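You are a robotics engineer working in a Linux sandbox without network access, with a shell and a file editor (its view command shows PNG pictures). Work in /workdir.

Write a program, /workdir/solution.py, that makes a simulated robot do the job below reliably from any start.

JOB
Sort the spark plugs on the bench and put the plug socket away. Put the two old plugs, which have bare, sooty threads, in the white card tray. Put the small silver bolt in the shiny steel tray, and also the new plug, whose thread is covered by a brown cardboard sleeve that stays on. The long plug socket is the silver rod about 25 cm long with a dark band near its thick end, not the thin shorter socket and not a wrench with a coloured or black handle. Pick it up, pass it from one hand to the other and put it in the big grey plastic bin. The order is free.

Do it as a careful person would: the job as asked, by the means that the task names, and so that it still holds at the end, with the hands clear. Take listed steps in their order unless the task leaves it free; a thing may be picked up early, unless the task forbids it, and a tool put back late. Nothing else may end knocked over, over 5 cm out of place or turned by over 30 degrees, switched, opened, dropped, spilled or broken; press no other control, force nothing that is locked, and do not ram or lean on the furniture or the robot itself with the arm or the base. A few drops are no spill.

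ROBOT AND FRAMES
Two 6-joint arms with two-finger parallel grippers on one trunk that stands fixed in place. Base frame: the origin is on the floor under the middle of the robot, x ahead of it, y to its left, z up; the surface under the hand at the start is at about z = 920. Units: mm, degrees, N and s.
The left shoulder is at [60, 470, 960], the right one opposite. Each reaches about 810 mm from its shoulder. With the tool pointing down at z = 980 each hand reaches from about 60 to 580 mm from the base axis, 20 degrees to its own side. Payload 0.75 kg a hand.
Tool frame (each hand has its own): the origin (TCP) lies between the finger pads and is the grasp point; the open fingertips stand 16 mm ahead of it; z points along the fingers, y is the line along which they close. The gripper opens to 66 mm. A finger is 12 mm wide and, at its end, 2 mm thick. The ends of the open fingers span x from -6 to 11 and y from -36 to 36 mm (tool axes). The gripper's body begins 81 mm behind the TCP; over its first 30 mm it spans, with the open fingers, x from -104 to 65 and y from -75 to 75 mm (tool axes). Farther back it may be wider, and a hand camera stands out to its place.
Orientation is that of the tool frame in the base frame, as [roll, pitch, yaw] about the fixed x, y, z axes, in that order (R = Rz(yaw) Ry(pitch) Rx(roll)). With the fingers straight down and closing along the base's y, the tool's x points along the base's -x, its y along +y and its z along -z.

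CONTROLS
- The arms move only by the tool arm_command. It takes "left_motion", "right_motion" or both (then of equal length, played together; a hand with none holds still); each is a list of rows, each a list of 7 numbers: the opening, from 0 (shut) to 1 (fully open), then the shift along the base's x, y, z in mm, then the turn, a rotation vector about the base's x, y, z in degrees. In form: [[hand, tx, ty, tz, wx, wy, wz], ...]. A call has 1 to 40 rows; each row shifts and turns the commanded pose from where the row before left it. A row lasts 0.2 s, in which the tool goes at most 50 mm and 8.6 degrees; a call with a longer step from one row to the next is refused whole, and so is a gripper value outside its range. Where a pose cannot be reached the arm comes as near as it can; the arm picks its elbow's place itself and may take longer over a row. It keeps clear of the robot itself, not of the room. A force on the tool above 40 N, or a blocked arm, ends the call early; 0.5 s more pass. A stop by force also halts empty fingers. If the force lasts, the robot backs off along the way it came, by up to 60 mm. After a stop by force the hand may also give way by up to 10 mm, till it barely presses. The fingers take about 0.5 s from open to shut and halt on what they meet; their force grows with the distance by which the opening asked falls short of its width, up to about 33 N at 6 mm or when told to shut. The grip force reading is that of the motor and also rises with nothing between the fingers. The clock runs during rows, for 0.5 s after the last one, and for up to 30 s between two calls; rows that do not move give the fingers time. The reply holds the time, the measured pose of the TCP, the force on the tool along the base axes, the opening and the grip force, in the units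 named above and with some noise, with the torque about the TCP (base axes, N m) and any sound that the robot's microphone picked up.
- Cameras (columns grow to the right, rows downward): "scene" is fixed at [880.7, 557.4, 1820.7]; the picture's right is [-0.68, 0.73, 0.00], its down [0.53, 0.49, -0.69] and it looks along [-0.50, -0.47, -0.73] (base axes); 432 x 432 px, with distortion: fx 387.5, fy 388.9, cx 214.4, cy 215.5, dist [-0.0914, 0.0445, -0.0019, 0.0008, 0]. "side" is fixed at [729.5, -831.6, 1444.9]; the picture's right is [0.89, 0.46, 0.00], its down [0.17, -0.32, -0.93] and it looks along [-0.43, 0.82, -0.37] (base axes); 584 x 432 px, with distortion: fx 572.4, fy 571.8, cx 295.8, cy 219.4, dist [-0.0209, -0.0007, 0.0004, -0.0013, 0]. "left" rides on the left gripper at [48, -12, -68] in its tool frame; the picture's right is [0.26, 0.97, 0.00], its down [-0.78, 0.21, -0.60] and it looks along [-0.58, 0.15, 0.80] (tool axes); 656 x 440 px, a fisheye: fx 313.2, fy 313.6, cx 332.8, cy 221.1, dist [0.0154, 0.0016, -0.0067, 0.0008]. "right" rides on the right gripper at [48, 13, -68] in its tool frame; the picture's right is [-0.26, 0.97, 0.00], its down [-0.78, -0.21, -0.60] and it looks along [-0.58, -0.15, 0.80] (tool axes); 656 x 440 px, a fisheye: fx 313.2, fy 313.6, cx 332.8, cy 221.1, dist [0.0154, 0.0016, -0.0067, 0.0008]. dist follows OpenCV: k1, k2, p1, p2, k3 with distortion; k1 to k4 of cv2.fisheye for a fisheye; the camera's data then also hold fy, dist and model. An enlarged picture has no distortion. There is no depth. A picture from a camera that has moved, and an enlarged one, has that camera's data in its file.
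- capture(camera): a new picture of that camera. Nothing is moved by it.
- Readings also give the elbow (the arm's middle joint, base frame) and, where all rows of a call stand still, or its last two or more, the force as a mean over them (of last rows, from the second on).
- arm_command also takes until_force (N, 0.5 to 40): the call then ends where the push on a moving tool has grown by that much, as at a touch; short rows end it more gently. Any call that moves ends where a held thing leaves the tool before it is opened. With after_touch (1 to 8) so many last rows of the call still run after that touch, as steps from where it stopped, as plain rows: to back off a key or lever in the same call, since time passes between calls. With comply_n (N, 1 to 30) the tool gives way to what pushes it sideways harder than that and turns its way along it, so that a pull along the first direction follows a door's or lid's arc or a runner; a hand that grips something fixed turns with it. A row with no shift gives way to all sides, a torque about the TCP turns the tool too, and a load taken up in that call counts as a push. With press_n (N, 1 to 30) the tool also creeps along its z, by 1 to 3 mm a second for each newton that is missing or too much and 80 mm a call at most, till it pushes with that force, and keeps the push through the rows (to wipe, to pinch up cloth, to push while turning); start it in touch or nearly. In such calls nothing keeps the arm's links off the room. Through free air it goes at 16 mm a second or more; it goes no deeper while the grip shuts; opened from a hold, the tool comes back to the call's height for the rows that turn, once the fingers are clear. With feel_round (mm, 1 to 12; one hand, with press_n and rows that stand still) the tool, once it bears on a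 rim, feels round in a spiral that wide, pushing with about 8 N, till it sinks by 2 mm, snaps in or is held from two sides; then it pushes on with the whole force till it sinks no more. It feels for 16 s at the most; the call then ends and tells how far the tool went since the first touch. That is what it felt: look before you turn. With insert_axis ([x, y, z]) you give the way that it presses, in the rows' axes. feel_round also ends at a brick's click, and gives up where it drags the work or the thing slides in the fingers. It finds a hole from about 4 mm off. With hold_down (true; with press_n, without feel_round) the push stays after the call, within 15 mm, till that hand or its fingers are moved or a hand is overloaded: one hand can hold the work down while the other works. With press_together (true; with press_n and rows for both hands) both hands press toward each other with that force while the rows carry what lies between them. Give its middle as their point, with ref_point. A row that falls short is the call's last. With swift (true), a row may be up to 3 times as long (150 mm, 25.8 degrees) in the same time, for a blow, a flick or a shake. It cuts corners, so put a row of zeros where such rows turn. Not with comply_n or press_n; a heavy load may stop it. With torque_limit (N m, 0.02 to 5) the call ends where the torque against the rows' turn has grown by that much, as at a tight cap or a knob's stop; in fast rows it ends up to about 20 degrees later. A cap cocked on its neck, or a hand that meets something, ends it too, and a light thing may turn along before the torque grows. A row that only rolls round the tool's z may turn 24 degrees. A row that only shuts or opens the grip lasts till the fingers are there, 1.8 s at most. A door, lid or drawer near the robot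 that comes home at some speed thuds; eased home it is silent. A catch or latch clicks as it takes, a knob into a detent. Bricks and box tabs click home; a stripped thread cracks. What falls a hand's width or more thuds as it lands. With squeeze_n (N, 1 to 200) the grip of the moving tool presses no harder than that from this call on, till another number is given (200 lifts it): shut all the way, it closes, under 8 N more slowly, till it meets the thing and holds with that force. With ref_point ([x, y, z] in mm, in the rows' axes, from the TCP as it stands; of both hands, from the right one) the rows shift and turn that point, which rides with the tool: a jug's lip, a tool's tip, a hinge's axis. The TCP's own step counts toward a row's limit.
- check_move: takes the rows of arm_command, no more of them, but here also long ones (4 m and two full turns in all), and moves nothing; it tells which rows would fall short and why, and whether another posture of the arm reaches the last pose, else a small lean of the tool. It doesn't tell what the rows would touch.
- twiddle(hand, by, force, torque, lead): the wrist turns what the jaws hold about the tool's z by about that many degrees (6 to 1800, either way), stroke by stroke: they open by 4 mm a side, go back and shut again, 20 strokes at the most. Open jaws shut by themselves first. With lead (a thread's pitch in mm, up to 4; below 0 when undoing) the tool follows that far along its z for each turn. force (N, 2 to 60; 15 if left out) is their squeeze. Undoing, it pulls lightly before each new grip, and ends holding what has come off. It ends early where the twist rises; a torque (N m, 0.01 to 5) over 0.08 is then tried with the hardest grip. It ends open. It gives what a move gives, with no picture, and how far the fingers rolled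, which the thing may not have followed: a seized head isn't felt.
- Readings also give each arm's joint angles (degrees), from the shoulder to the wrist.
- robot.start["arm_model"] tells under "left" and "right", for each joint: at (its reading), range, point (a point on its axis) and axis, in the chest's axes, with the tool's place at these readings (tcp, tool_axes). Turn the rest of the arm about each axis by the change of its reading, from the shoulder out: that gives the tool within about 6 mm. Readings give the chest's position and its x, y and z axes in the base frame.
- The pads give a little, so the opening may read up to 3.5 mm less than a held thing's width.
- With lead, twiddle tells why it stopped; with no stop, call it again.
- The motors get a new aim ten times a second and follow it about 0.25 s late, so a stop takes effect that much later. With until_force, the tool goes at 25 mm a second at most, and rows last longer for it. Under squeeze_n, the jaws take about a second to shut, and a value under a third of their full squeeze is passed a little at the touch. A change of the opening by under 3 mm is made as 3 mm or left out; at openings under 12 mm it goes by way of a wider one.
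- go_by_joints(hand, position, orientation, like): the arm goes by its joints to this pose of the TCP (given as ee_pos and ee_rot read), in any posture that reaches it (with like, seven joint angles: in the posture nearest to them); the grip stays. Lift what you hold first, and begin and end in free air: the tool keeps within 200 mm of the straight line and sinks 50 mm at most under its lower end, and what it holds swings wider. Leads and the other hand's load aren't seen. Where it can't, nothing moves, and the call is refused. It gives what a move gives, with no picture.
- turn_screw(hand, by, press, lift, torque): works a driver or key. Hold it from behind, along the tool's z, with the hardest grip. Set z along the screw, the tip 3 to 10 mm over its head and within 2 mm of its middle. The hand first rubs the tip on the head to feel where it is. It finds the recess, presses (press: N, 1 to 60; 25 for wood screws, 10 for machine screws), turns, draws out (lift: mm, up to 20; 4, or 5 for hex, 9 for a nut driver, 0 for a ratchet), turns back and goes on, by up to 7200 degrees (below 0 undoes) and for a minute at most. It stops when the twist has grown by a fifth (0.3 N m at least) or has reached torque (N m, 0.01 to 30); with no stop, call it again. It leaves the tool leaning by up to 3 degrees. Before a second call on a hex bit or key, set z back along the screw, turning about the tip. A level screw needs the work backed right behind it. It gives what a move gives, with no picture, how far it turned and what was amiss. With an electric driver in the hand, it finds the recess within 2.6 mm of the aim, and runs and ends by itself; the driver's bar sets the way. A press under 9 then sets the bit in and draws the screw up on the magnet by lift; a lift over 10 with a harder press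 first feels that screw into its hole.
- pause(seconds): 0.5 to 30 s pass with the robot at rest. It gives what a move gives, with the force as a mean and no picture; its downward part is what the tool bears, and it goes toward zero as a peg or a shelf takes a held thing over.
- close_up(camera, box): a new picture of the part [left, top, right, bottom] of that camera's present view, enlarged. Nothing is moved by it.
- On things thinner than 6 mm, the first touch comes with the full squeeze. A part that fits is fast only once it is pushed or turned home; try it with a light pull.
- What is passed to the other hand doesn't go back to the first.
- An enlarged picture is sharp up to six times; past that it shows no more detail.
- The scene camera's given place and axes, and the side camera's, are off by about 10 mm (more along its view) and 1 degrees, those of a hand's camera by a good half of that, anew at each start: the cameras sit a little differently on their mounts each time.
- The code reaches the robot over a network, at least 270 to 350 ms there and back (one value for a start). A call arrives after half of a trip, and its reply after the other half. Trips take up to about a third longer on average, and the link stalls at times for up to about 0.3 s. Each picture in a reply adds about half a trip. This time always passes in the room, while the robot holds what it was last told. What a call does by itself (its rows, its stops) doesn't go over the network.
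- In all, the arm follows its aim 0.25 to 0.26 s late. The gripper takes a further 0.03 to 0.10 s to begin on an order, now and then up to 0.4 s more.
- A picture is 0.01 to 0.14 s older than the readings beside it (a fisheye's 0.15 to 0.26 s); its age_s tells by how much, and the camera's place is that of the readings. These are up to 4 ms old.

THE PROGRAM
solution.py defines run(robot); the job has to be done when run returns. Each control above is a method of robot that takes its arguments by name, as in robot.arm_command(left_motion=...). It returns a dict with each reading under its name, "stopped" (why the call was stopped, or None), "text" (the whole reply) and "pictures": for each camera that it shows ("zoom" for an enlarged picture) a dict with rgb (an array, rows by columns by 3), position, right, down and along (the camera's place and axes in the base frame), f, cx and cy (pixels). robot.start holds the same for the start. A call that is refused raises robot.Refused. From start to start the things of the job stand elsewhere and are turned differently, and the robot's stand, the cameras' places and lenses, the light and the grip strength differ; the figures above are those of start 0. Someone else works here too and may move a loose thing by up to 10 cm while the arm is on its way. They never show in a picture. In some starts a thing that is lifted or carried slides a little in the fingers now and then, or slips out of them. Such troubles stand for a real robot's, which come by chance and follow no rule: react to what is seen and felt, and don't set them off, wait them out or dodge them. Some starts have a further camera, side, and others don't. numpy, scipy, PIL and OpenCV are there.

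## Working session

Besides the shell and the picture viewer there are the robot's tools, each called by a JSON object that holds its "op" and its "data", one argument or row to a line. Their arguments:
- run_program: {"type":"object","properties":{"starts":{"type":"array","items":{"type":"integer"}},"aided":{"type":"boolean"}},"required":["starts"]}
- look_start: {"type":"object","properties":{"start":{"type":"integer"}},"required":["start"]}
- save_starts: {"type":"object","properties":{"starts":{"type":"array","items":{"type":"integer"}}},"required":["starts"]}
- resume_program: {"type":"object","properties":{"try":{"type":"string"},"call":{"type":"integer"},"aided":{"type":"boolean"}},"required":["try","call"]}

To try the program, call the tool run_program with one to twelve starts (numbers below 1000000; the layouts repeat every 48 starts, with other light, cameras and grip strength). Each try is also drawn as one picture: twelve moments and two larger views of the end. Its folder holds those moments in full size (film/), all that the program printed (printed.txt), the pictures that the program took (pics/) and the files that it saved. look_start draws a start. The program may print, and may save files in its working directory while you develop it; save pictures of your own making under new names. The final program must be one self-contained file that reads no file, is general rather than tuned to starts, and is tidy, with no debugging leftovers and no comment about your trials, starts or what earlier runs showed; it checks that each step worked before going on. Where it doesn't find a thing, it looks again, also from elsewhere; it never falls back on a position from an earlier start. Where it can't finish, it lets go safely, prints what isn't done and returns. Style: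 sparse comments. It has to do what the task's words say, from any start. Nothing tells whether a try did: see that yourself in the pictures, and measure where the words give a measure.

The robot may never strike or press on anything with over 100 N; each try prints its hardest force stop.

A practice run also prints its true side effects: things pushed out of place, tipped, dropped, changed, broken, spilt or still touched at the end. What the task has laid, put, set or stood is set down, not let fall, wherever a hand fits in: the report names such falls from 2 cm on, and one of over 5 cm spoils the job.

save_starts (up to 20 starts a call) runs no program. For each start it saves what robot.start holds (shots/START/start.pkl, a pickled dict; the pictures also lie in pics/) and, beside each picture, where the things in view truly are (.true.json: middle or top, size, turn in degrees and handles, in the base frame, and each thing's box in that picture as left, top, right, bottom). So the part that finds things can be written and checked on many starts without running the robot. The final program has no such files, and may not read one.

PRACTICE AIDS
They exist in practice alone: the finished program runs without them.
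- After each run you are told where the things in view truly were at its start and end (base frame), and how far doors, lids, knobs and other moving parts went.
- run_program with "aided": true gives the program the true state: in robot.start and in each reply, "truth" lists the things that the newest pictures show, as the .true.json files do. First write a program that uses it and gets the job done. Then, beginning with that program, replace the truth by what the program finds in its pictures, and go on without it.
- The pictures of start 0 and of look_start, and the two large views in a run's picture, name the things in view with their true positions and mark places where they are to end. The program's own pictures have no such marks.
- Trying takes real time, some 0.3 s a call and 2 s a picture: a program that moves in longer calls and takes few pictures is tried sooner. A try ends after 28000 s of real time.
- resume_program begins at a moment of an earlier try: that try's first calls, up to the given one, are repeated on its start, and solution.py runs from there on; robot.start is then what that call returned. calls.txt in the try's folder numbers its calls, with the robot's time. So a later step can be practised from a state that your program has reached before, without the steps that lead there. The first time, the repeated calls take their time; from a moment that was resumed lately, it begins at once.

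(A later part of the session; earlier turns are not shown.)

```bash
cd /workdir/dev; cat p4_plan.py
```

```text
# ---------------------------------------------------------------- clearance

DOWN = turn(1, 180)
ALONG = np.array([1.0, 0.0, 0.0])
BODY_POINTS = np.concatenate(BODY)
FOREARM_POINTS = loft((30, -38, 38, -38, 38), (-210, -38, 38, -38, 38), 40)
UNFIT = 100.0  # a cost from here on marks a plan that can't be carried out


class Capsule:
    def __init__(self, a, b, radius):
        self.a, self.way, self.radius = np.float32(a), np.float32(b - a), radius
        self.top = max(a[2], b[2]) + radius

    def distance(self, points, over):
        d = points - self.a
        d -= np.clip(d @ self.way / (self.way @ self.way), 0, 1)[:, None] * self.way
        return np.sqrt(np.einsum('ij,ij->i', d, d)) - self.radius


class Box:
    """A container: solid, except for a hand that is over it, which has its walls to keep from."""

    def __init__(self, thing):
        self.thing, self.top = thing, BENCH + thing.kind.height

    def distance(self, points, over):
        out = self.thing.outside(points[:, :2])
        out = np.where(self.thing.outside(over) < 0, np.maximum(-out - 2.5, out - 45), out)
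        above = points[:, 2] - self.top
        return np.hypot(np.maximum(out, 0), np.maximum(above, 0)) + np.minimum(np.maximum(out, above), 0)


def obstacle(thing):
    if thing.kind.home is None:
        return Box(thing)
    half, radius = thing.kind.size
    return Capsule(*carry(thing.axis, [(radius - half) * ALONG, (half - radius) * ALONG]), radius)


def gap(obstacles, points, tool):
    """For each pose of the tool, the least distance between its points and the obstacles."""
    least = np.full(points.shape[:2], 40, np.float32)
    points = points.astype(np.float32)
    for ceiling in (BENCH + 60, np.inf):
        group = [o for o in obstacles if (o.top < BENCH + 35) == np.isfinite(ceiling)]
        rows, columns = np.nonzero(points[..., 2] < min(ceiling, max([o.top for o in group], default=0) + 40))
        if len(rows):
            some, over = points[rows, columns], tool[:, :2, 3].astype(np.float32)[rows]
            least[rows, columns] = np.min([least[rows, columns]] + [o.distance(some, over) for o in group], 0)
    return least.min(1)


def spine(kind):
    """Points along a thing's axis."""
    half = kind.size[0] - 0.6 * kind.size[1]
    return np.linspace(-half, half, int(half / 7) + 2)[:, None] * ALONG


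def shortfall(slack, wanted):
    return 4 * (np.maximum(wanted - slack, 0) / wanted) ** 2 + UNFIT * (slack < 0)


def grip_of(along, pitch, flip, bite):
    """The tool's pose in the frame of a thing's axis, with the fingertips' lower corner by bite past that axis."""
    R = turn(2, flip) @ turn(1, pitch) @ DOWN
    depth = (bite - 5 * abs(np.sin(np.radians(pitch)))) / np.cos(np.radians(pitch))
    point = PAD - np.multiply.outer(depth, UP)
    return pose(R, np.multiply.outer(along, ALONG) - (R @ point[..., None])[..., 0])


def bite_on_bench(kind, roll):
    roll = np.radians(roll)
    return (kind.height - (kind.size[1] + 1) * abs(np.sin(roll))) / np.cos(roll)


def backed(tool, distance):
    return shifted(tool, -distance * tool[..., :3, 2])


def way_in(tool, rise, back=55):
    """The poses by which the tool comes to a place, ending with it."""
    above = shifted(tool, rise)
    return [backed(above, back), above, shifted(tool, rise / 2), tool]


class Grasp:
    """A hand's hold on a thing; grip is the tool's pose in the frame of the thing's axis, up to a roll about it."""

    def __init__(self, hand, kind, grip):
        self.hand, self.kind, self.grip = hand, kind, grip

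    def points(self, tool):
        return carry(tool @ inverse(self.grip), spine(self.kind))


# ---------------------------------------------------------------- planning

Plan = collections.namedtuple('Plan', 'cost X way grasp')


class Planner:
    """Searches for hand poses that the arms reach and that keep clear of the things."""

    def __init__(self, rig, rng):
        self.rig, self.rng, self.edge = rig, rng, 0.0

    def room(self, q, tool, opening, obstacles):
        """The distance of a hand and its forearm from the obstacles and the bench."""
        wrist = tool[:, :3, 3] - WRIST * tool[:, :3, 2]
        forearm = carry(pose(turn(2, q[:, 0]) @ turn(1, q[:, 1] + q[:, 2]), wrist), FOREARM_POINTS)
        body = np.concatenate([carry(tool, BODY_POINTS), forearm], 1)
        points = np.concatenate([carry(tool, np.concatenate(fingers(opening))), body], 1)
        return np.minimum(gap(obstacles, points, tool), body[..., 2].min(1) - BENCH - 8)

    def strain(self, hand, tools, opening, obstacles, grasp=None, wanted=12):
        """The cost of a row of poses: the worst of them counts."""
        joints = [self.rig.joints(hand, tool) for tool in tools]
        cost = shortfall(np.min([joint_room(q) for q in joints], 0), 8)
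        fit = cost < UNFIT
        cost[~fit] += UNFIT
        cost += (np.maximum([55, 40] - np.min(joints, 0)[:, [2, 4]], 0) ** 2).sum(1) / 15 ** 2
        if fit.any():
            slack = [self.room(q[fit], tool[fit], opening, obstacles) for q, tool in zip(joints, tools)]
            if grasp:
                slack += [gap(obstacles, grasp.points(tool)[fit], tool[fit]) - grasp.kind.size[1] for tool in tools]
            cost[fit] += shortfall(np.min(slack, 0), wanted)
        return cost

    def search(self, cost, low, high, choices=(), seed=None):
        """Minimises cost between bounds; the entries listed in choices take only one of their bounds."""
        low, high, choices = np.array(low, float), np.array(high, float), list(choices)
        spread = (high - low) / 7
        spread[choices] = 0

        def score(X):
            return -in_batches(cost, np.clip(X, low, high), 400)

        if seed is not None:
            found, marks = evolve(score, [seed], spread / 5, self.rng, 8, 30, 0.2)
            return np.clip(found[0], low, high), -marks[0]
        best = np.zeros((0, len(low)))
        for effort in (1, 4):
            seeds = self.rng.uniform(low, high, (1000 * effort, len(low)))
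            seeds[:, choices] = np.where(seeds > (low + high) / 2, high, low)[:, choices]
            seeds = evolve(score, seeds[np.argsort(-score(seeds))[:12 * effort]], spread, self.rng, 7, 14, 0.3)[0]
            best, marks = evolve(score, np.r_[best[:1], seeds[:2 + effort]], spread / 3, self.rng, 14, 30, 0.1)
            if not 5 < -marks[0] < 2.5 * UNFIT:
                break
        return np.clip(best[0], low, high), -marks[0]

    def pick(self, hand, thing, X, obstacles):
        """The grasp, the way to it and their cost, for X = (along, pitch, flip, roll)."""
        along, pitch, flip, roll = X.T
        kind = thing.kind
        grasp = Grasp(hand, kind, grip_of(along, pitch, flip, bite_on_bench(kind, roll)))
        rise = 25 if thing.within is None else thing.within.kind.height + 8
        way = way_in(thing.axis @ pose(turn(0, roll)) @ grasp.grip, rise * UP)
        cost = (self.strain(hand, way, kind.opening, obstacles) + ((along - kind.hold[1]) / kind.hold[3]) ** 2
                + (pitch / 35) ** 2 + (roll / kind.height / 1.6) ** 2)
        return grasp, way, cost

    def lay(self, grasp, site, X, obstacles):
        """The way to set a thing down at a site and its cost, for X = (x, y, yaw, roll, slope, lift)."""
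        x, y, yaw, roll, slope, lift = X.T
        kind, opening, lift = grasp.kind, grasp.kind.opening - 9, np.maximum(lift, 0)
        tool = site.frame @ pose(turn(2, yaw) @ turn(1, slope) @ turn(0, roll), np.c_[x, y, 0 * x]) @ grasp.grip
        lowest = np.minimum(carry(tool, np.concatenate(fingers(opening)[:2]))[..., 2].min(1),
                            grasp.points(tool)[..., 2].min(1) - kind.height)
        fall = BENCH - lowest - kind.height + lift
        tool = shifted(tool, np.outer(BENCH + 2 - lowest + lift, UP))
        way = way_in(tool, np.outer(np.maximum(max(site.kind.height, 20) + 9 - lift, 10), UP))
        ends = carry(inverse(site.frame), grasp.points(tool)[:, [0, -1]])[..., :2]
        cost = (self.strain(grasp.hand, way, opening, obstacles, grasp, 9) + (roll / 25) ** 2 + (fall / 7) ** 2
                + np.maximum(fall - 13, 0) + (x / 40) ** 2 + (y / 40) ** 2
                + shortfall((site.kind.size - abs(ends)).min((1, 2)) - kind.size[1] - 2, 6))
        if site.awaits > 1:
            cost += (np.maximum(15 + kind.size[0] * abs(np.sin(np.radians(yaw))) - abs(y), 0) / 7) ** 2
        return way, cost

    def lean(self, grasp, crate, X, obstacles):
        """The way to lay the plug socket from the bin's back wall up onto its front lip, and its cost.

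        X = (y, yaw, end, roll, tilt, lift); tilt and lift raise it from where it will rest. It comes in level.
        """
        y, yaw, end, roll, tilt, lift = X.T
        tilt, lift = np.maximum(tilt, 0), np.maximum(lift, 0)
        R = turn(2, yaw) @ turn(1, -BIN_SLOPE - tilt)
        foot = BIN_FOOT + np.c_[0 * y, y - 120 * np.sin(np.radians(yaw)), lift]
        axis = crate.frame @ pose(R @ turn(2, end) @ turn(0, roll), foot + SOCKET.size[0] * R[..., 0])
        tool = axis @ grasp.grip
        level = crate.frame[:3, :3] @ turn(2, yaw) @ np.swapaxes(crate.frame[:3, :3] @ R, 1, 2) @ tool[:, :3, :3]
        above = pose(level, tool[:, :3, 3] + carry(pose(crate.frame[:3, :3]), np.c_[35 + 0 * y, 0 * y, 118 - lift - 2.7 * tilt]))
        way = [above, above, shifted(tool, crate.frame[:3, :3] @ [25, 0, 35]), tool]
        fall = lift + 2.1 * tilt
        cost = (self.strain(grasp.hand, way[1:], SOCKET.opening, obstacles) + (fall / 6) ** 2
                + np.maximum(fall - 13, 0) + (roll / 30) ** 2 + (y / 20) ** 2 + (yaw / 8) ** 2)
        return way, cost

    def put(self, site):
        """The function that plans a thing's way into this site, with its bounds and choices."""
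        if site.kind is BIN:
            return self.lean, [-25, -10, 0, -35, -3, -5], [25, 10, 180, 35, 9, 18], [2]
        x, y = site.kind.size - 15
        return self.lay, [-x, -y, -200, -50, -20, -15], [x, y, 200, 50, 20, 35], []

    def plan_put(self, grasp, site, obstacles, seed=None):
        lay, low, high, choices = self.put(site)
        X, cost = self.search(lambda X: lay(grasp, site, X, obstacles)[1], low, high, choices, seed)
        return Plan(cost, X, [tool[0] for tool in lay(grasp, site, X[None], obstacles)[0]], grasp)

    def plan_pick(self, hand, thing, site, obstacles, seed=None, reach=None):
        """Plans a grasp; with a site, one that also suits setting the thing down there."""
        reach = reach or thing.kind.hold[0:3:2]
        lay, low, high, choices = self.put(site) if site else (None, [], [], [])

        def cost(X):
            grasp, _, total = self.pick(hand, thing, X[:, :4], obstacles)
            return total + (lay(grasp, site, X[:, 4:], obstacles)[1] if site else 0)

        X, total = self.search(cost, [reach[0], -50, 0, -35, *low], [reach[1], 40, 180, 35, *high],
                               [2, *(4 + i for i in choices)], seed)
        grasp, way, _ = self.pick(hand, thing, X[None, :4], obstacles)
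        return Plan(total, X, [tool[0] for tool in way], Grasp(hand, thing.kind, grasp.grip[0]))

    def plan_taking(self, hand, crate, obstacles, flip):
        """Plans the receiving hand's grasp on the plug socket's dark band so that it suits the bin."""
        _, low, high, _ = self.put(crate)

        def grasp(X):
            return Grasp(hand, SOCKET, grip_of(X[..., 0], X[..., 1], flip + 0 * X[..., 0], 11))

        def cost(X):
            return self.lean(grasp(X), crate, X[:, 2:], obstacles)[1] + (X[:, 0] / 30) ** 2 + (X[:, 1] / 35) ** 2

        X, total = self.search(cost, [35, -45, *low], [70, 45, *high], [4])
        return Plan(total, X, None, grasp(X))

    def plan_meeting(self, giving, taking, obstacles):
        """Plans the handover; its way holds the giving and the receiving hand's pose."""
        skin = np.concatenate(fingers(SOCKET.opening) + fingers(FULL_OPEN) + BODY)
        angles = np.arange(0, 361, 10)
        berth = cKDTree(carry(giving.grip, skin)).query(carry(pose(turn(0, angles)) @ taking.grip, skin))[0].min(1)
        berth -= 10 + np.maximum(80 - np.minimum(angles, 360 - angles), 0)

        def poses(X):
            axis = pose(turn(2, X[..., 3]) @ turn(1, X[..., 4]) @ turn(0, X[..., 5]), X[..., :3])
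            return axis @ giving.grip, axis @ pose(turn(0, X[..., 6])) @ taking.grip

        def cost(X):
            giver, taker = poses(X)
            rod = giving.points(giver)
            return (self.strain(giving.hand, [giver, backed(giver, 70)], FULL_OPEN, obstacles, wanted=25)
                    + self.strain(taking.hand, [taker, backed(taker, 70)], FULL_OPEN, obstacles, wanted=25)
                    + shortfall(np.minimum(gap(obstacles, rod, giver), rod[..., 2].min(1) - BENCH - 30) - 15, 25)
                    + shortfall(np.interp(X[:, 6], angles, berth), 18)
                    + ((X[:, 2] - BENCH) / 80) ** 2 + (X[:, 4] / 12) ** 2 + (np.maximum(self.edge + 130 - X[:, 0], 0) / 50) ** 2)

        X, total = self.search(cost, [self.edge + 40, -200, BENCH + 55, -200, -20, -80, 80],
                               [self.edge + 250, 200, BENCH + 260, 200, 20, 80, 280])
        return Plan(total, X, poses(X), taking)

    def plan_receiving(self, giving, crate, obstacles):
        """The best handover of the plug socket from this grasp."""
        options = []
        for flip in (0, 180):
            taking = self.plan_taking(OTHER[giving.hand], crate, obstacles, flip)
            if taking.cost < UNFIT:
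                meeting = self.plan_meeting(giving, taking.grasp, obstacles)
                taking = meeting._replace(cost=meeting.cost + taking.cost)
            options.append(taking)
        return min(options, key=lambda plan: plan.cost)

    def plan_look(self, hand, point, distance, obstacles, grasp):
        """Plans a pose from which the hand's camera sees a point clear of the fingers."""
        camera = self.rig.mounts[hand][:3, 3]
        sight = camera + np.outer(np.linspace(0, distance, 12), turn(1, -14) @ UP)

        def tool(X):
            R = turn(2, X[..., 0]) @ turn(1, -X[..., 1]) @ turn(2, X[..., 2] - X[..., 0]) @ turn(1, -14) @ DOWN
            return pose(R, point - R @ sight[-1])

        def cost(X):
            T = tool(X)
            blocked = gap(obstacles, carry(T, sight[:-2]), pose(p=np.tile(point, (len(X), 1))))
            return (self.strain(hand, [T], FULL_OPEN, obstacles, grasp, 35) + (X[:, 1] / 20) ** 2
                    + (self.rig.joints(hand, T)[:, 5] / 90) ** 2 + np.maximum(25 - blocked, 0) / 8)

        X, total = self.search(cost, [-180, 0, -150], [180, 50, 150])
        return Plan(total, X, [tool(X)], None)

    def route(self, hand, start, goal, opening, obstacles, grasp):
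        """A way through free air between two sets of joint angles; a load is kept low and over the bench."""
        straight = np.array([start] * 3 + along_path([start, goal], 28) + [goal] * 2)
        wanted = 15 if grasp else 28

        def slack(Q):
            tool = self.rig.tool(hand, Q)
            points = carry(tool, [PAD])
            if grasp:
                held = grasp.points(tool)
                droop = 0.2 * length(held - points) if grasp.kind is SOCKET else 0
                points = np.concatenate([points, held - np.multiply.outer(droop + grasp.kind.size[1], UP)], 1)
            return np.min([self.room(Q, tool, opening, obstacles), gap(obstacles, points, tool), 4 * joint_room(Q) + wanted,
                           points[..., 2].min(1) - BENCH - 12, points[..., 0].min(1) - 120], 0)

        least = slack(straight)
        if not grasp and least.min() > wanted - 5:
            return [goal]
        offsets = np.array([(out, up) for out in range(-120, 61, 30) for up in (*range(-45, 45, 9), *range(45, 220, 25))])
        tools = self.rig.tool(hand, straight)[:, None]
        outward = turn(2, straight[:, 0])[:, None, :, 0]
        tools = shifted(tools, offsets[:, :1] * outward + offsets[:, 1:] * UP)
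        Q = self.rig.joints(hand, tools)
        room = in_batches(slack, Q.reshape(-1, 6), 400).reshape(Q.shape[:2])
        costs = 0.1 * np.maximum(wanted - room, 0) ** 2 + (offsets ** 2).sum(1) / 100 ** 2
        if grasp:
            middle = (tools @ inverse(grasp.grip))[..., :3, 3]
            costs += (middle[..., 2] - BENCH) / 50 + (np.maximum(self.edge + 70 - middle[..., 0], 0) / 40) ** 2
        steps = length(offsets[:, None] - offsets)
        steps = np.where(steps < 40, (steps / 30) ** 2, 1e6)
        home = length(offsets).argmin()
        total, came_from = steps[home], []
        for cost in costs[1:-1]:
            options = (total + cost)[:, None] + steps
            total, came_from = options.min(0), [options.argmin(0)] + came_from
        chosen = list(itertools.accumulate(came_from, lambda i, before: before[i], initial=home))[:0:-1]
        rows = np.arange(1, len(Q) - 1)
        if room[rows, chosen].min() < min(least[0], least[-1], 6) - 4:
            raise Trouble(f'no free way for the {hand} arm')
        return [*Q[rows, chosen], goal]
```

```bash
cd /workdir/dev; cat p5_arm.py p6_sight.py
```

```text
# ---------------------------------------------------------------- moving

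STRETCHED = 55.0


def steps_between(A, B, stride, angle):
    change = between(A, B)
    return int(np.ceil(max(length(change[:3]) / stride, length(change[3:]) / angle, 1e-3)))


def in_stairs(path, stride):
    """With the elbow nearly straight, the friction of shoulder and elbow turning against each other reads as an
    overload. There they take turns, first the one that lifts the hand."""
    stairs = path[:1]
    for a, b in zip(path, path[1:]):
        if min(a[2], b[2]) > STRETCHED or (b[1] - a[1]) * (b[2] - a[2]) >= 0:
            stairs.append(b)
            continue
        steps = np.linspace(a, b, int(np.ceil(abs(b - a)[1:3].max() * 8 / stride)) + 1)
        for low, high in zip(steps, steps[1:]):
            corner = (low + high) / 2
            corner[1:3] = np.minimum(low, high)[1:3]
            stairs += [corner, corner, high, high]
    return stairs


class Arm:
    """One arm. Each joint rests short of its aim by a lag that depends on the way it came; the lags are learned."""
    LAGS = np.array([[-0.2, -0.5, 0.3, -0.1, -0.4, -0.2], [0.2, 1.6, 1.2, 0.2, 0.0, 0.2]])  # rising, falling

    def __init__(self, robot, hand, rig):
        self.robot, self.hand, self.rig = robot, hand, rig
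        self.read(robot.start)
        self.aim, self.opening, self.grasp, self.way = self.q, FULL_OPEN, None, None
        self.lags, self.aim_known = self.LAGS.copy(), True

    def read(self, reply):
        R = Rotation.from_euler('xyz', reply[f'{self.hand}_ee_rot'], degrees=True).as_matrix()
        self.q = backward(pose(R, reply[f'{self.hand}_ee_pos'] - SHOULDER[self.hand]))
        self.width, self.posture = reply[f'{self.hand}_grip_width'], reply[f'{self.hand}_joint angles']

    @property
    def tool(self):
        return self.rig.tool(self.hand, self.q)

    def parts(self):
        return arm_parts(self.hand, self.tool, self.rig.elbow(self.hand, self.q), self.width)

    def load(self):
        """The hull of what the hand holds, as a list."""
        if not self.grasp:
            return []
        return [block(self.tool @ inverse(self.grasp.grip), self.grasp.kind.size[[0, 1, 1]] + 5)]

    def obstacles(self):
        tool, elbow = self.tool, self.rig.elbow(self.hand, self.q)
        tip, base, palm, wrist = carry(tool, [(0, 0, 0), (0, 0, -50), (-15, 0, -105), (0, 0, -WRIST)])
        held = [Capsule(*self.grasp.points(tool)[[0, -1]], 10)] if self.grasp else []
        return held + [Capsule(tip, base, 22), Capsule(palm, (palm + wrist) / 2, 80), Capsule(wrist, elbow, 50)]

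    def send(self, aims):
        rows, last = [], forward(self.aim)[0]
        for aim in aims:
            T = forward(aim)[0]
            count = steps_between(last, T, 48, 8.3)
            rows += [[float(np.clip(self.opening / FULL_OPEN, 0, 1)), *map(float, between(last, T) / count)]] * count
            last = T
        for i in range(0, len(rows), 40):
            reply = self.robot.arm_command(**{f'{self.hand}_motion': rows[i:i + 40]})
            self.read(reply)
            if reply['stopped'] or 'out of reach' in reply['text']:
                self.aim, self.aim_known = self.q, False
                raise Stopped(f'the {self.hand} arm was stopped ({reply["stopped"] or "out of reach"})')
        self.aim = aims[-1]

    def reset_aim(self):
        """After a stop only a move to an absolute pose tells again what the arm is aiming at."""
        if not self.aim_known:
            self.aim_known, T = True, forward(self.aim)[0]
            self.read(self.robot.go_by_joints(
                hand=self.hand, position=(T[:3, 3] + SHOULDER[self.hand]).tolist(), like=list(self.posture),
                orientation=Rotation.from_matrix(T[:3, :3]).as_euler('xyz', degrees=True).tolist()))

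    def lags_at(self, q):
        """The shoulder's lag on the way up grows with the arm's reach."""
        T = forward(q)[0]
        return self.lags + np.outer([0, 1], np.eye(6)[1]) * 0.007 * (length(T[:2, 3] - WRIST * T[:2, 2]) - 400)

    def follow(self, corners, stride=40, free=True):
        """Goes through these joint angles; only a move that ends in free air tells about the lags."""
        path = along_path([self.q, *corners], stride)
        at, aim, sense, aims = self.q, self.aim, np.zeros(6), []
        for q in in_stairs([self.q, *path], stride):
            moves = abs(q - at) > 0.1
            sense = np.where(moves, np.sign(q - at), sense)
            if q[2] < STRETCHED and moves[1:3].any():
                sense[1:3], moves[1:3] = sense[1 + abs(q - at)[1:3].argmax()], True
            at, aim = np.where(moves, q, at), np.where(moves, q - np.where(sense > 0, *self.lags_at(q)), aim)
            aims.append(aim)
        self.send(aims[1:] + [aim])
        if free:
            surprise = (self.q - self.aim - self.lags_at(self.q)) * [sense > 0, sense < 0]
            if self.aim_known and abs(surprise[:, [0, 1]]).max() > 2.5:
                raise Stopped(f'something holds the {self.hand} arm back')
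            self.lags = np.clip(self.lags + 0.6 * surprise, self.LAGS - 1.3, self.LAGS + 1.3)

    def relax(self):
        """Stops pressing; the joints' friction keeps the hand where it is."""
        self.send([self.q - self.lags_at(self.q).mean(0)] * 2)

    def miss(self, T):
        return (carry(self.tool, [PAD]) - carry(T, [PAD]))[0]

    def slide(self, tools, stride=20, free=True):
        self.follow([self.rig.joints(self.hand, T) for T in tools], stride, free)

    def home_in(self, T, tolerance=3):
        for _ in range(4):
            if length(self.miss(T)) > tolerance:
                self.slide([T])

    def holds(self, grasp):
        return 3 < self.width < 2 * grasp.kind.size[1] + 9

    def withdraw(self):
        """Leaves by the way it came in; with a load, no higher than it must."""
        if self.way:
            clear, above, midway = self.way[:3]
            self.slide([midway, above] if length(self.miss(above)) > length(between(midway, above)[:3]) else [above])
            self.home_in(above, 7)
            if not self.grasp:
                self.slide([clear])
            self.way = None

    def set_opening(self, opening):
        self.opening = opening
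        self.send([self.aim] * 3)

    def let_go(self, opening=22):
        self.grasp = None
        self.set_opening(max(self.width + 11, opening))

    def lower_and_let_go(self):
        """Lowers what the hand holds till it meets something, and opens."""
        self.way = [self.tool] * 3
        drop = self.load()[0][:, 2].min() + 5 - BENCH
        for depth in np.linspace(0, drop, int(drop / 12) + 2)[1:]:
            goal = shifted(self.way[0], -depth * UP)
            self.slide([goal], 10, free=False)
            if self.miss(goal)[2] > 8:
                break
        self.let_go()

# ---------------------------------------------------------------- looking

WORK_LOW, WORK_HIGH = np.array([250.0, -720.0]), np.array([790.0, 720.0])


class Sight:
    """Takes pictures and gives them as views with corrected poses, blind where the robot is in the way."""

    def __init__(self, robot, arms, rig, rng):
        self.robot, self.arms, self.rig, self.rng = robot, arms, rig, rng
        self.scene = robot.start['pictures']['scene']
        self.size = np.array(self.scene['rgb'].shape[1::-1])
        self.chart = None

    def zoom(self, low, high):
        box = [int(v) for v in (*np.maximum(low, 0), *np.minimum(high, self.size))]
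        return self.robot.close_up(camera='scene', box=box)['pictures']['zoom']

    def from_scene(self, picture):
        return View(picture, self.rig.scene(), [part for arm in self.arms.values() for part in arm.parts() + arm.load()])

    def overview(self):
        """The whole bench, stitched out of close-ups. The first one is kept as the chart of its grain."""
        pixels = project(self.scene, self.rig.scene(), Grid(WORK_LOW, WORK_HIGH, 20).points()).reshape(-1, 2)
        side = self.size.min() / 4
        cells, counts = np.unique(pixels[((pixels > 0) & (pixels < self.size - 12)).all(1)] // side, axis=0, return_counts=True)
        view = self.from_scene(stitch([self.zoom(cell * side - 3, cell * side + side + 3) for cell in cells[counts > 3]]))
        self.chart = self.chart or view
        return view

    def around(self, point, radius=250):
        eye = self.rig.scene()
        half = min(self.scene['f'] * radius / length(point - eye[:3, 3]), self.size.min() / 2)
        middle = np.clip(project(self.scene, eye, point), half, self.size - half)
        return self.from_scene(self.zoom(middle - half, middle + half))

    def capture(self, arm):
        return self.robot.capture(camera=arm.hand)['pictures'][arm.hand]

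    def from_hand(self, arm, picture=None):
        """A view from a hand's camera; each one that matches the chart improves the rig's calibration."""
        picture, hand = picture or self.capture(arm), arm.hand
        other = self.arms[OTHER[hand]]
        view = View(picture, self.rig.eye(hand, arm.q),
                    arm.parts()[:2 * len(FINGER)] + arm.load() + other.parts() + other.load())
        spread = [12, 12, 8, 4, 4, 4] if len(self.rig.matches[hand]) < 2 else [5, 5, 4, 1, 1, 1]
        self.chart.eye = self.rig.scene()
        fit, points = match_grain(view, self.chart, np.array(spread, float), self.rng)
        if fit > 0.4:
            self.rig.learn(hand, arm.q, view.eye, self.chart.eye, points, self.rng)
        view.eye, self.chart.eye = self.rig.eye(hand, arm.q), self.rig.scene()
        return view


class Bench:
    """What lies where."""

    def __init__(self, rng):
        self.rng, self.things, self.hints, self.edge = rng, [], [], None

    def find_edge(self, overview):
        """Finds where the bench begins, along x."""
        grid = Grid(WORK_LOW - 60, WORK_HIGH, 4)
        sheet = overview.flat(grid)
        share = (wood_of(sheet) * sheet[..., 3]).sum(1) / (sheet[..., 3].sum(1) + 20)
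        self.edge = grid.xy[np.argmax(share > 0.4), 0, 0]

    def first(self, kind):
        return next((thing for thing in self.things if thing.kind is kind), None)

    def missing(self):
        wanted = list(WANTED)
        for thing in self.things:
            wanted.remove(thing.kind)
        return wanted

    def unsorted(self):
        return [t for t in self.things if t.kind.home and not (t.within and t.within.kind is t.kind.home)]

    def obstacles(self, but=None):
        return [obstacle(thing) for thing in self.things if thing is not but]

    def forget(self, thing):
        self.things.remove(thing)
        self.hints.append(thing.place[:2])

    def blind(self, views, kind, but=None, within=None):
        """The views without the things that may hide one of this kind or be taken for it."""
        others = [t for t in self.things if t is not but and t is not within and (kind.home or not t.kind.home)]
        views = [view.without([t.hull(2) for t in others]) for view in views]
        return [view.into(within.hull(5), within.walls(), Thing.floor(kind, within)) for view in views] if within else views

    def add(self, thing):
        self.things.append(thing)
        for content in self.things:
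            if content.within and content.within.kind is thing.kind:
                before, content.within = content.within, thing
                self.carry_along(content, before, thing.place)

    def search(self, views, low=WORK_LOW, high=WORK_HIGH, skip=()):
        """Looks on the bare bench for what is missing; doubtful finds are noted as hints."""
        kinds = self.missing()
        for kind in skip:
            kinds.remove(kind)
        for kind in kinds:
            first = np.maximum(low, [self.edge + 0.7 * kind.size[1], WORK_LOW[1]])
            last = np.minimum(high, WORK_HIGH - (70 if kind.home else 0))
            if (last - first).min() < 10:
                continue
            thing = spot(kind, self.blind(views, kind), first, last, self.rng)
            if thing.score > kind.sure:
                self.add(thing)
            elif thing.score > kind.sure - 0.15:
                self.hints.append(thing.place[:2])

    def search_in(self, container, views):
        middle, reach = container.place[:2], length(container.kind.size)
        for kind in self.missing():
            if kind.home:
                thing = spot(kind, self.blind(views, kind, None, container), middle - reach, middle + reach, self.rng, container)
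                if thing.score > kind.inside.sure + 0.1:
                    self.add(thing)

    @staticmethod
    def carry_along(content, container, place):
        twist = (place[2] - container.place[2] + 90) % 180 - 90
        offset = turn(2, twist)[:2, :2] @ (content.place[:2] - container.place[:2])
        content.place = np.r_[place[:2] + offset, content.place[2] + twist]

    def move(self, thing, place):
        if not thing.kind.home:
            place = np.r_[place[:2], thing.place[2] + (place[2] - thing.place[2] + 90) % 180 - 90]
        for content in self.things:
            if content.within is thing:
                self.carry_along(content, thing, place)
        thing.place = place

    def locate(self, thing, views):
        """What the views show at or near a thing's place, each by itself or else all together."""
        kind, within, middle = thing.kind, thing.within, thing.place[:2]
        views, sure = self.blind(views, kind, thing, within), (kind.inside if within else kind).sure
        sights = []
        for group in [[view] for view in views] + [views] * (len(views) > 1):
            sights.append(settle(kind, group, [thing.place], 4, self.rng, within))
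            if sights[-1].shown > 0.8 and sights[-1].score > (0.7 if kind is BIN else sure):
                return sights[-1]
        if sights[-1].shown < 0.6:
            return sights[-1]
        found = max((sight for sight in sights if sight.shown >= 0.6), key=lambda sight: sight.score)
        other = spot(kind, views, middle - 115, middle + 115, self.rng, within, thing.place[2] if kind is BIN else None)
        return other if other.shown > 0.7 and other.score > max(found.score + 0.08, sure - 0.04) else found

    def track(self, thing, views):
        """Follows a thing to where the views show it, and tells whether they do; forgets it if it is gone."""
        found = self.locate(thing, views)
        seen = found.shown >= 0.6 and found.score > (thing.kind.inside if thing.within else thing.kind).sure - 0.12
        if seen:
            self.move(thing, found.place)
        elif found.shown > 0.75 and not thing.within:
            self.forget(thing)
        return seen

    def update(self, views, middle=None):
        """Tracks all that stands on the bare bench, or only what is near a point; returns what was seen."""
        near = [t for t in self.things if not t.within and (middle is None or t.outside(middle[:2]) < 200)]
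        return [t for t in sorted(near, key=lambda t: WANTED.index(t.kind)) if self.track(t, views)]

    def free_places(self, kind, views, wish, origin):
        """Stretches of bare bench that would take a thing, nearest to a point first, and then the place it came from."""
        site = Kind('bench', kind.size + [16, 24], 0, [], 0)
        x, y = site.size
        marks = [('clear', [0], strip(-x, x, np.linspace(-y, y, 7), 8), 1)]
        places = self.rng.uniform([self.edge + 70, -500, 0], [620, 500, 180], (6000, 3))
        evidence = Evidence(self.blind(views, kind), Grid(WORK_LOW - 100, WORK_HIGH, 3), site)
        places = places[evidence.rate(marks, places) > 0.1]
        places = apart(places[np.argsort(length(places[:, :2] - wish))], 6, 50, 45)
        return [Thing(site, place) for place in [*places, origin]]
```

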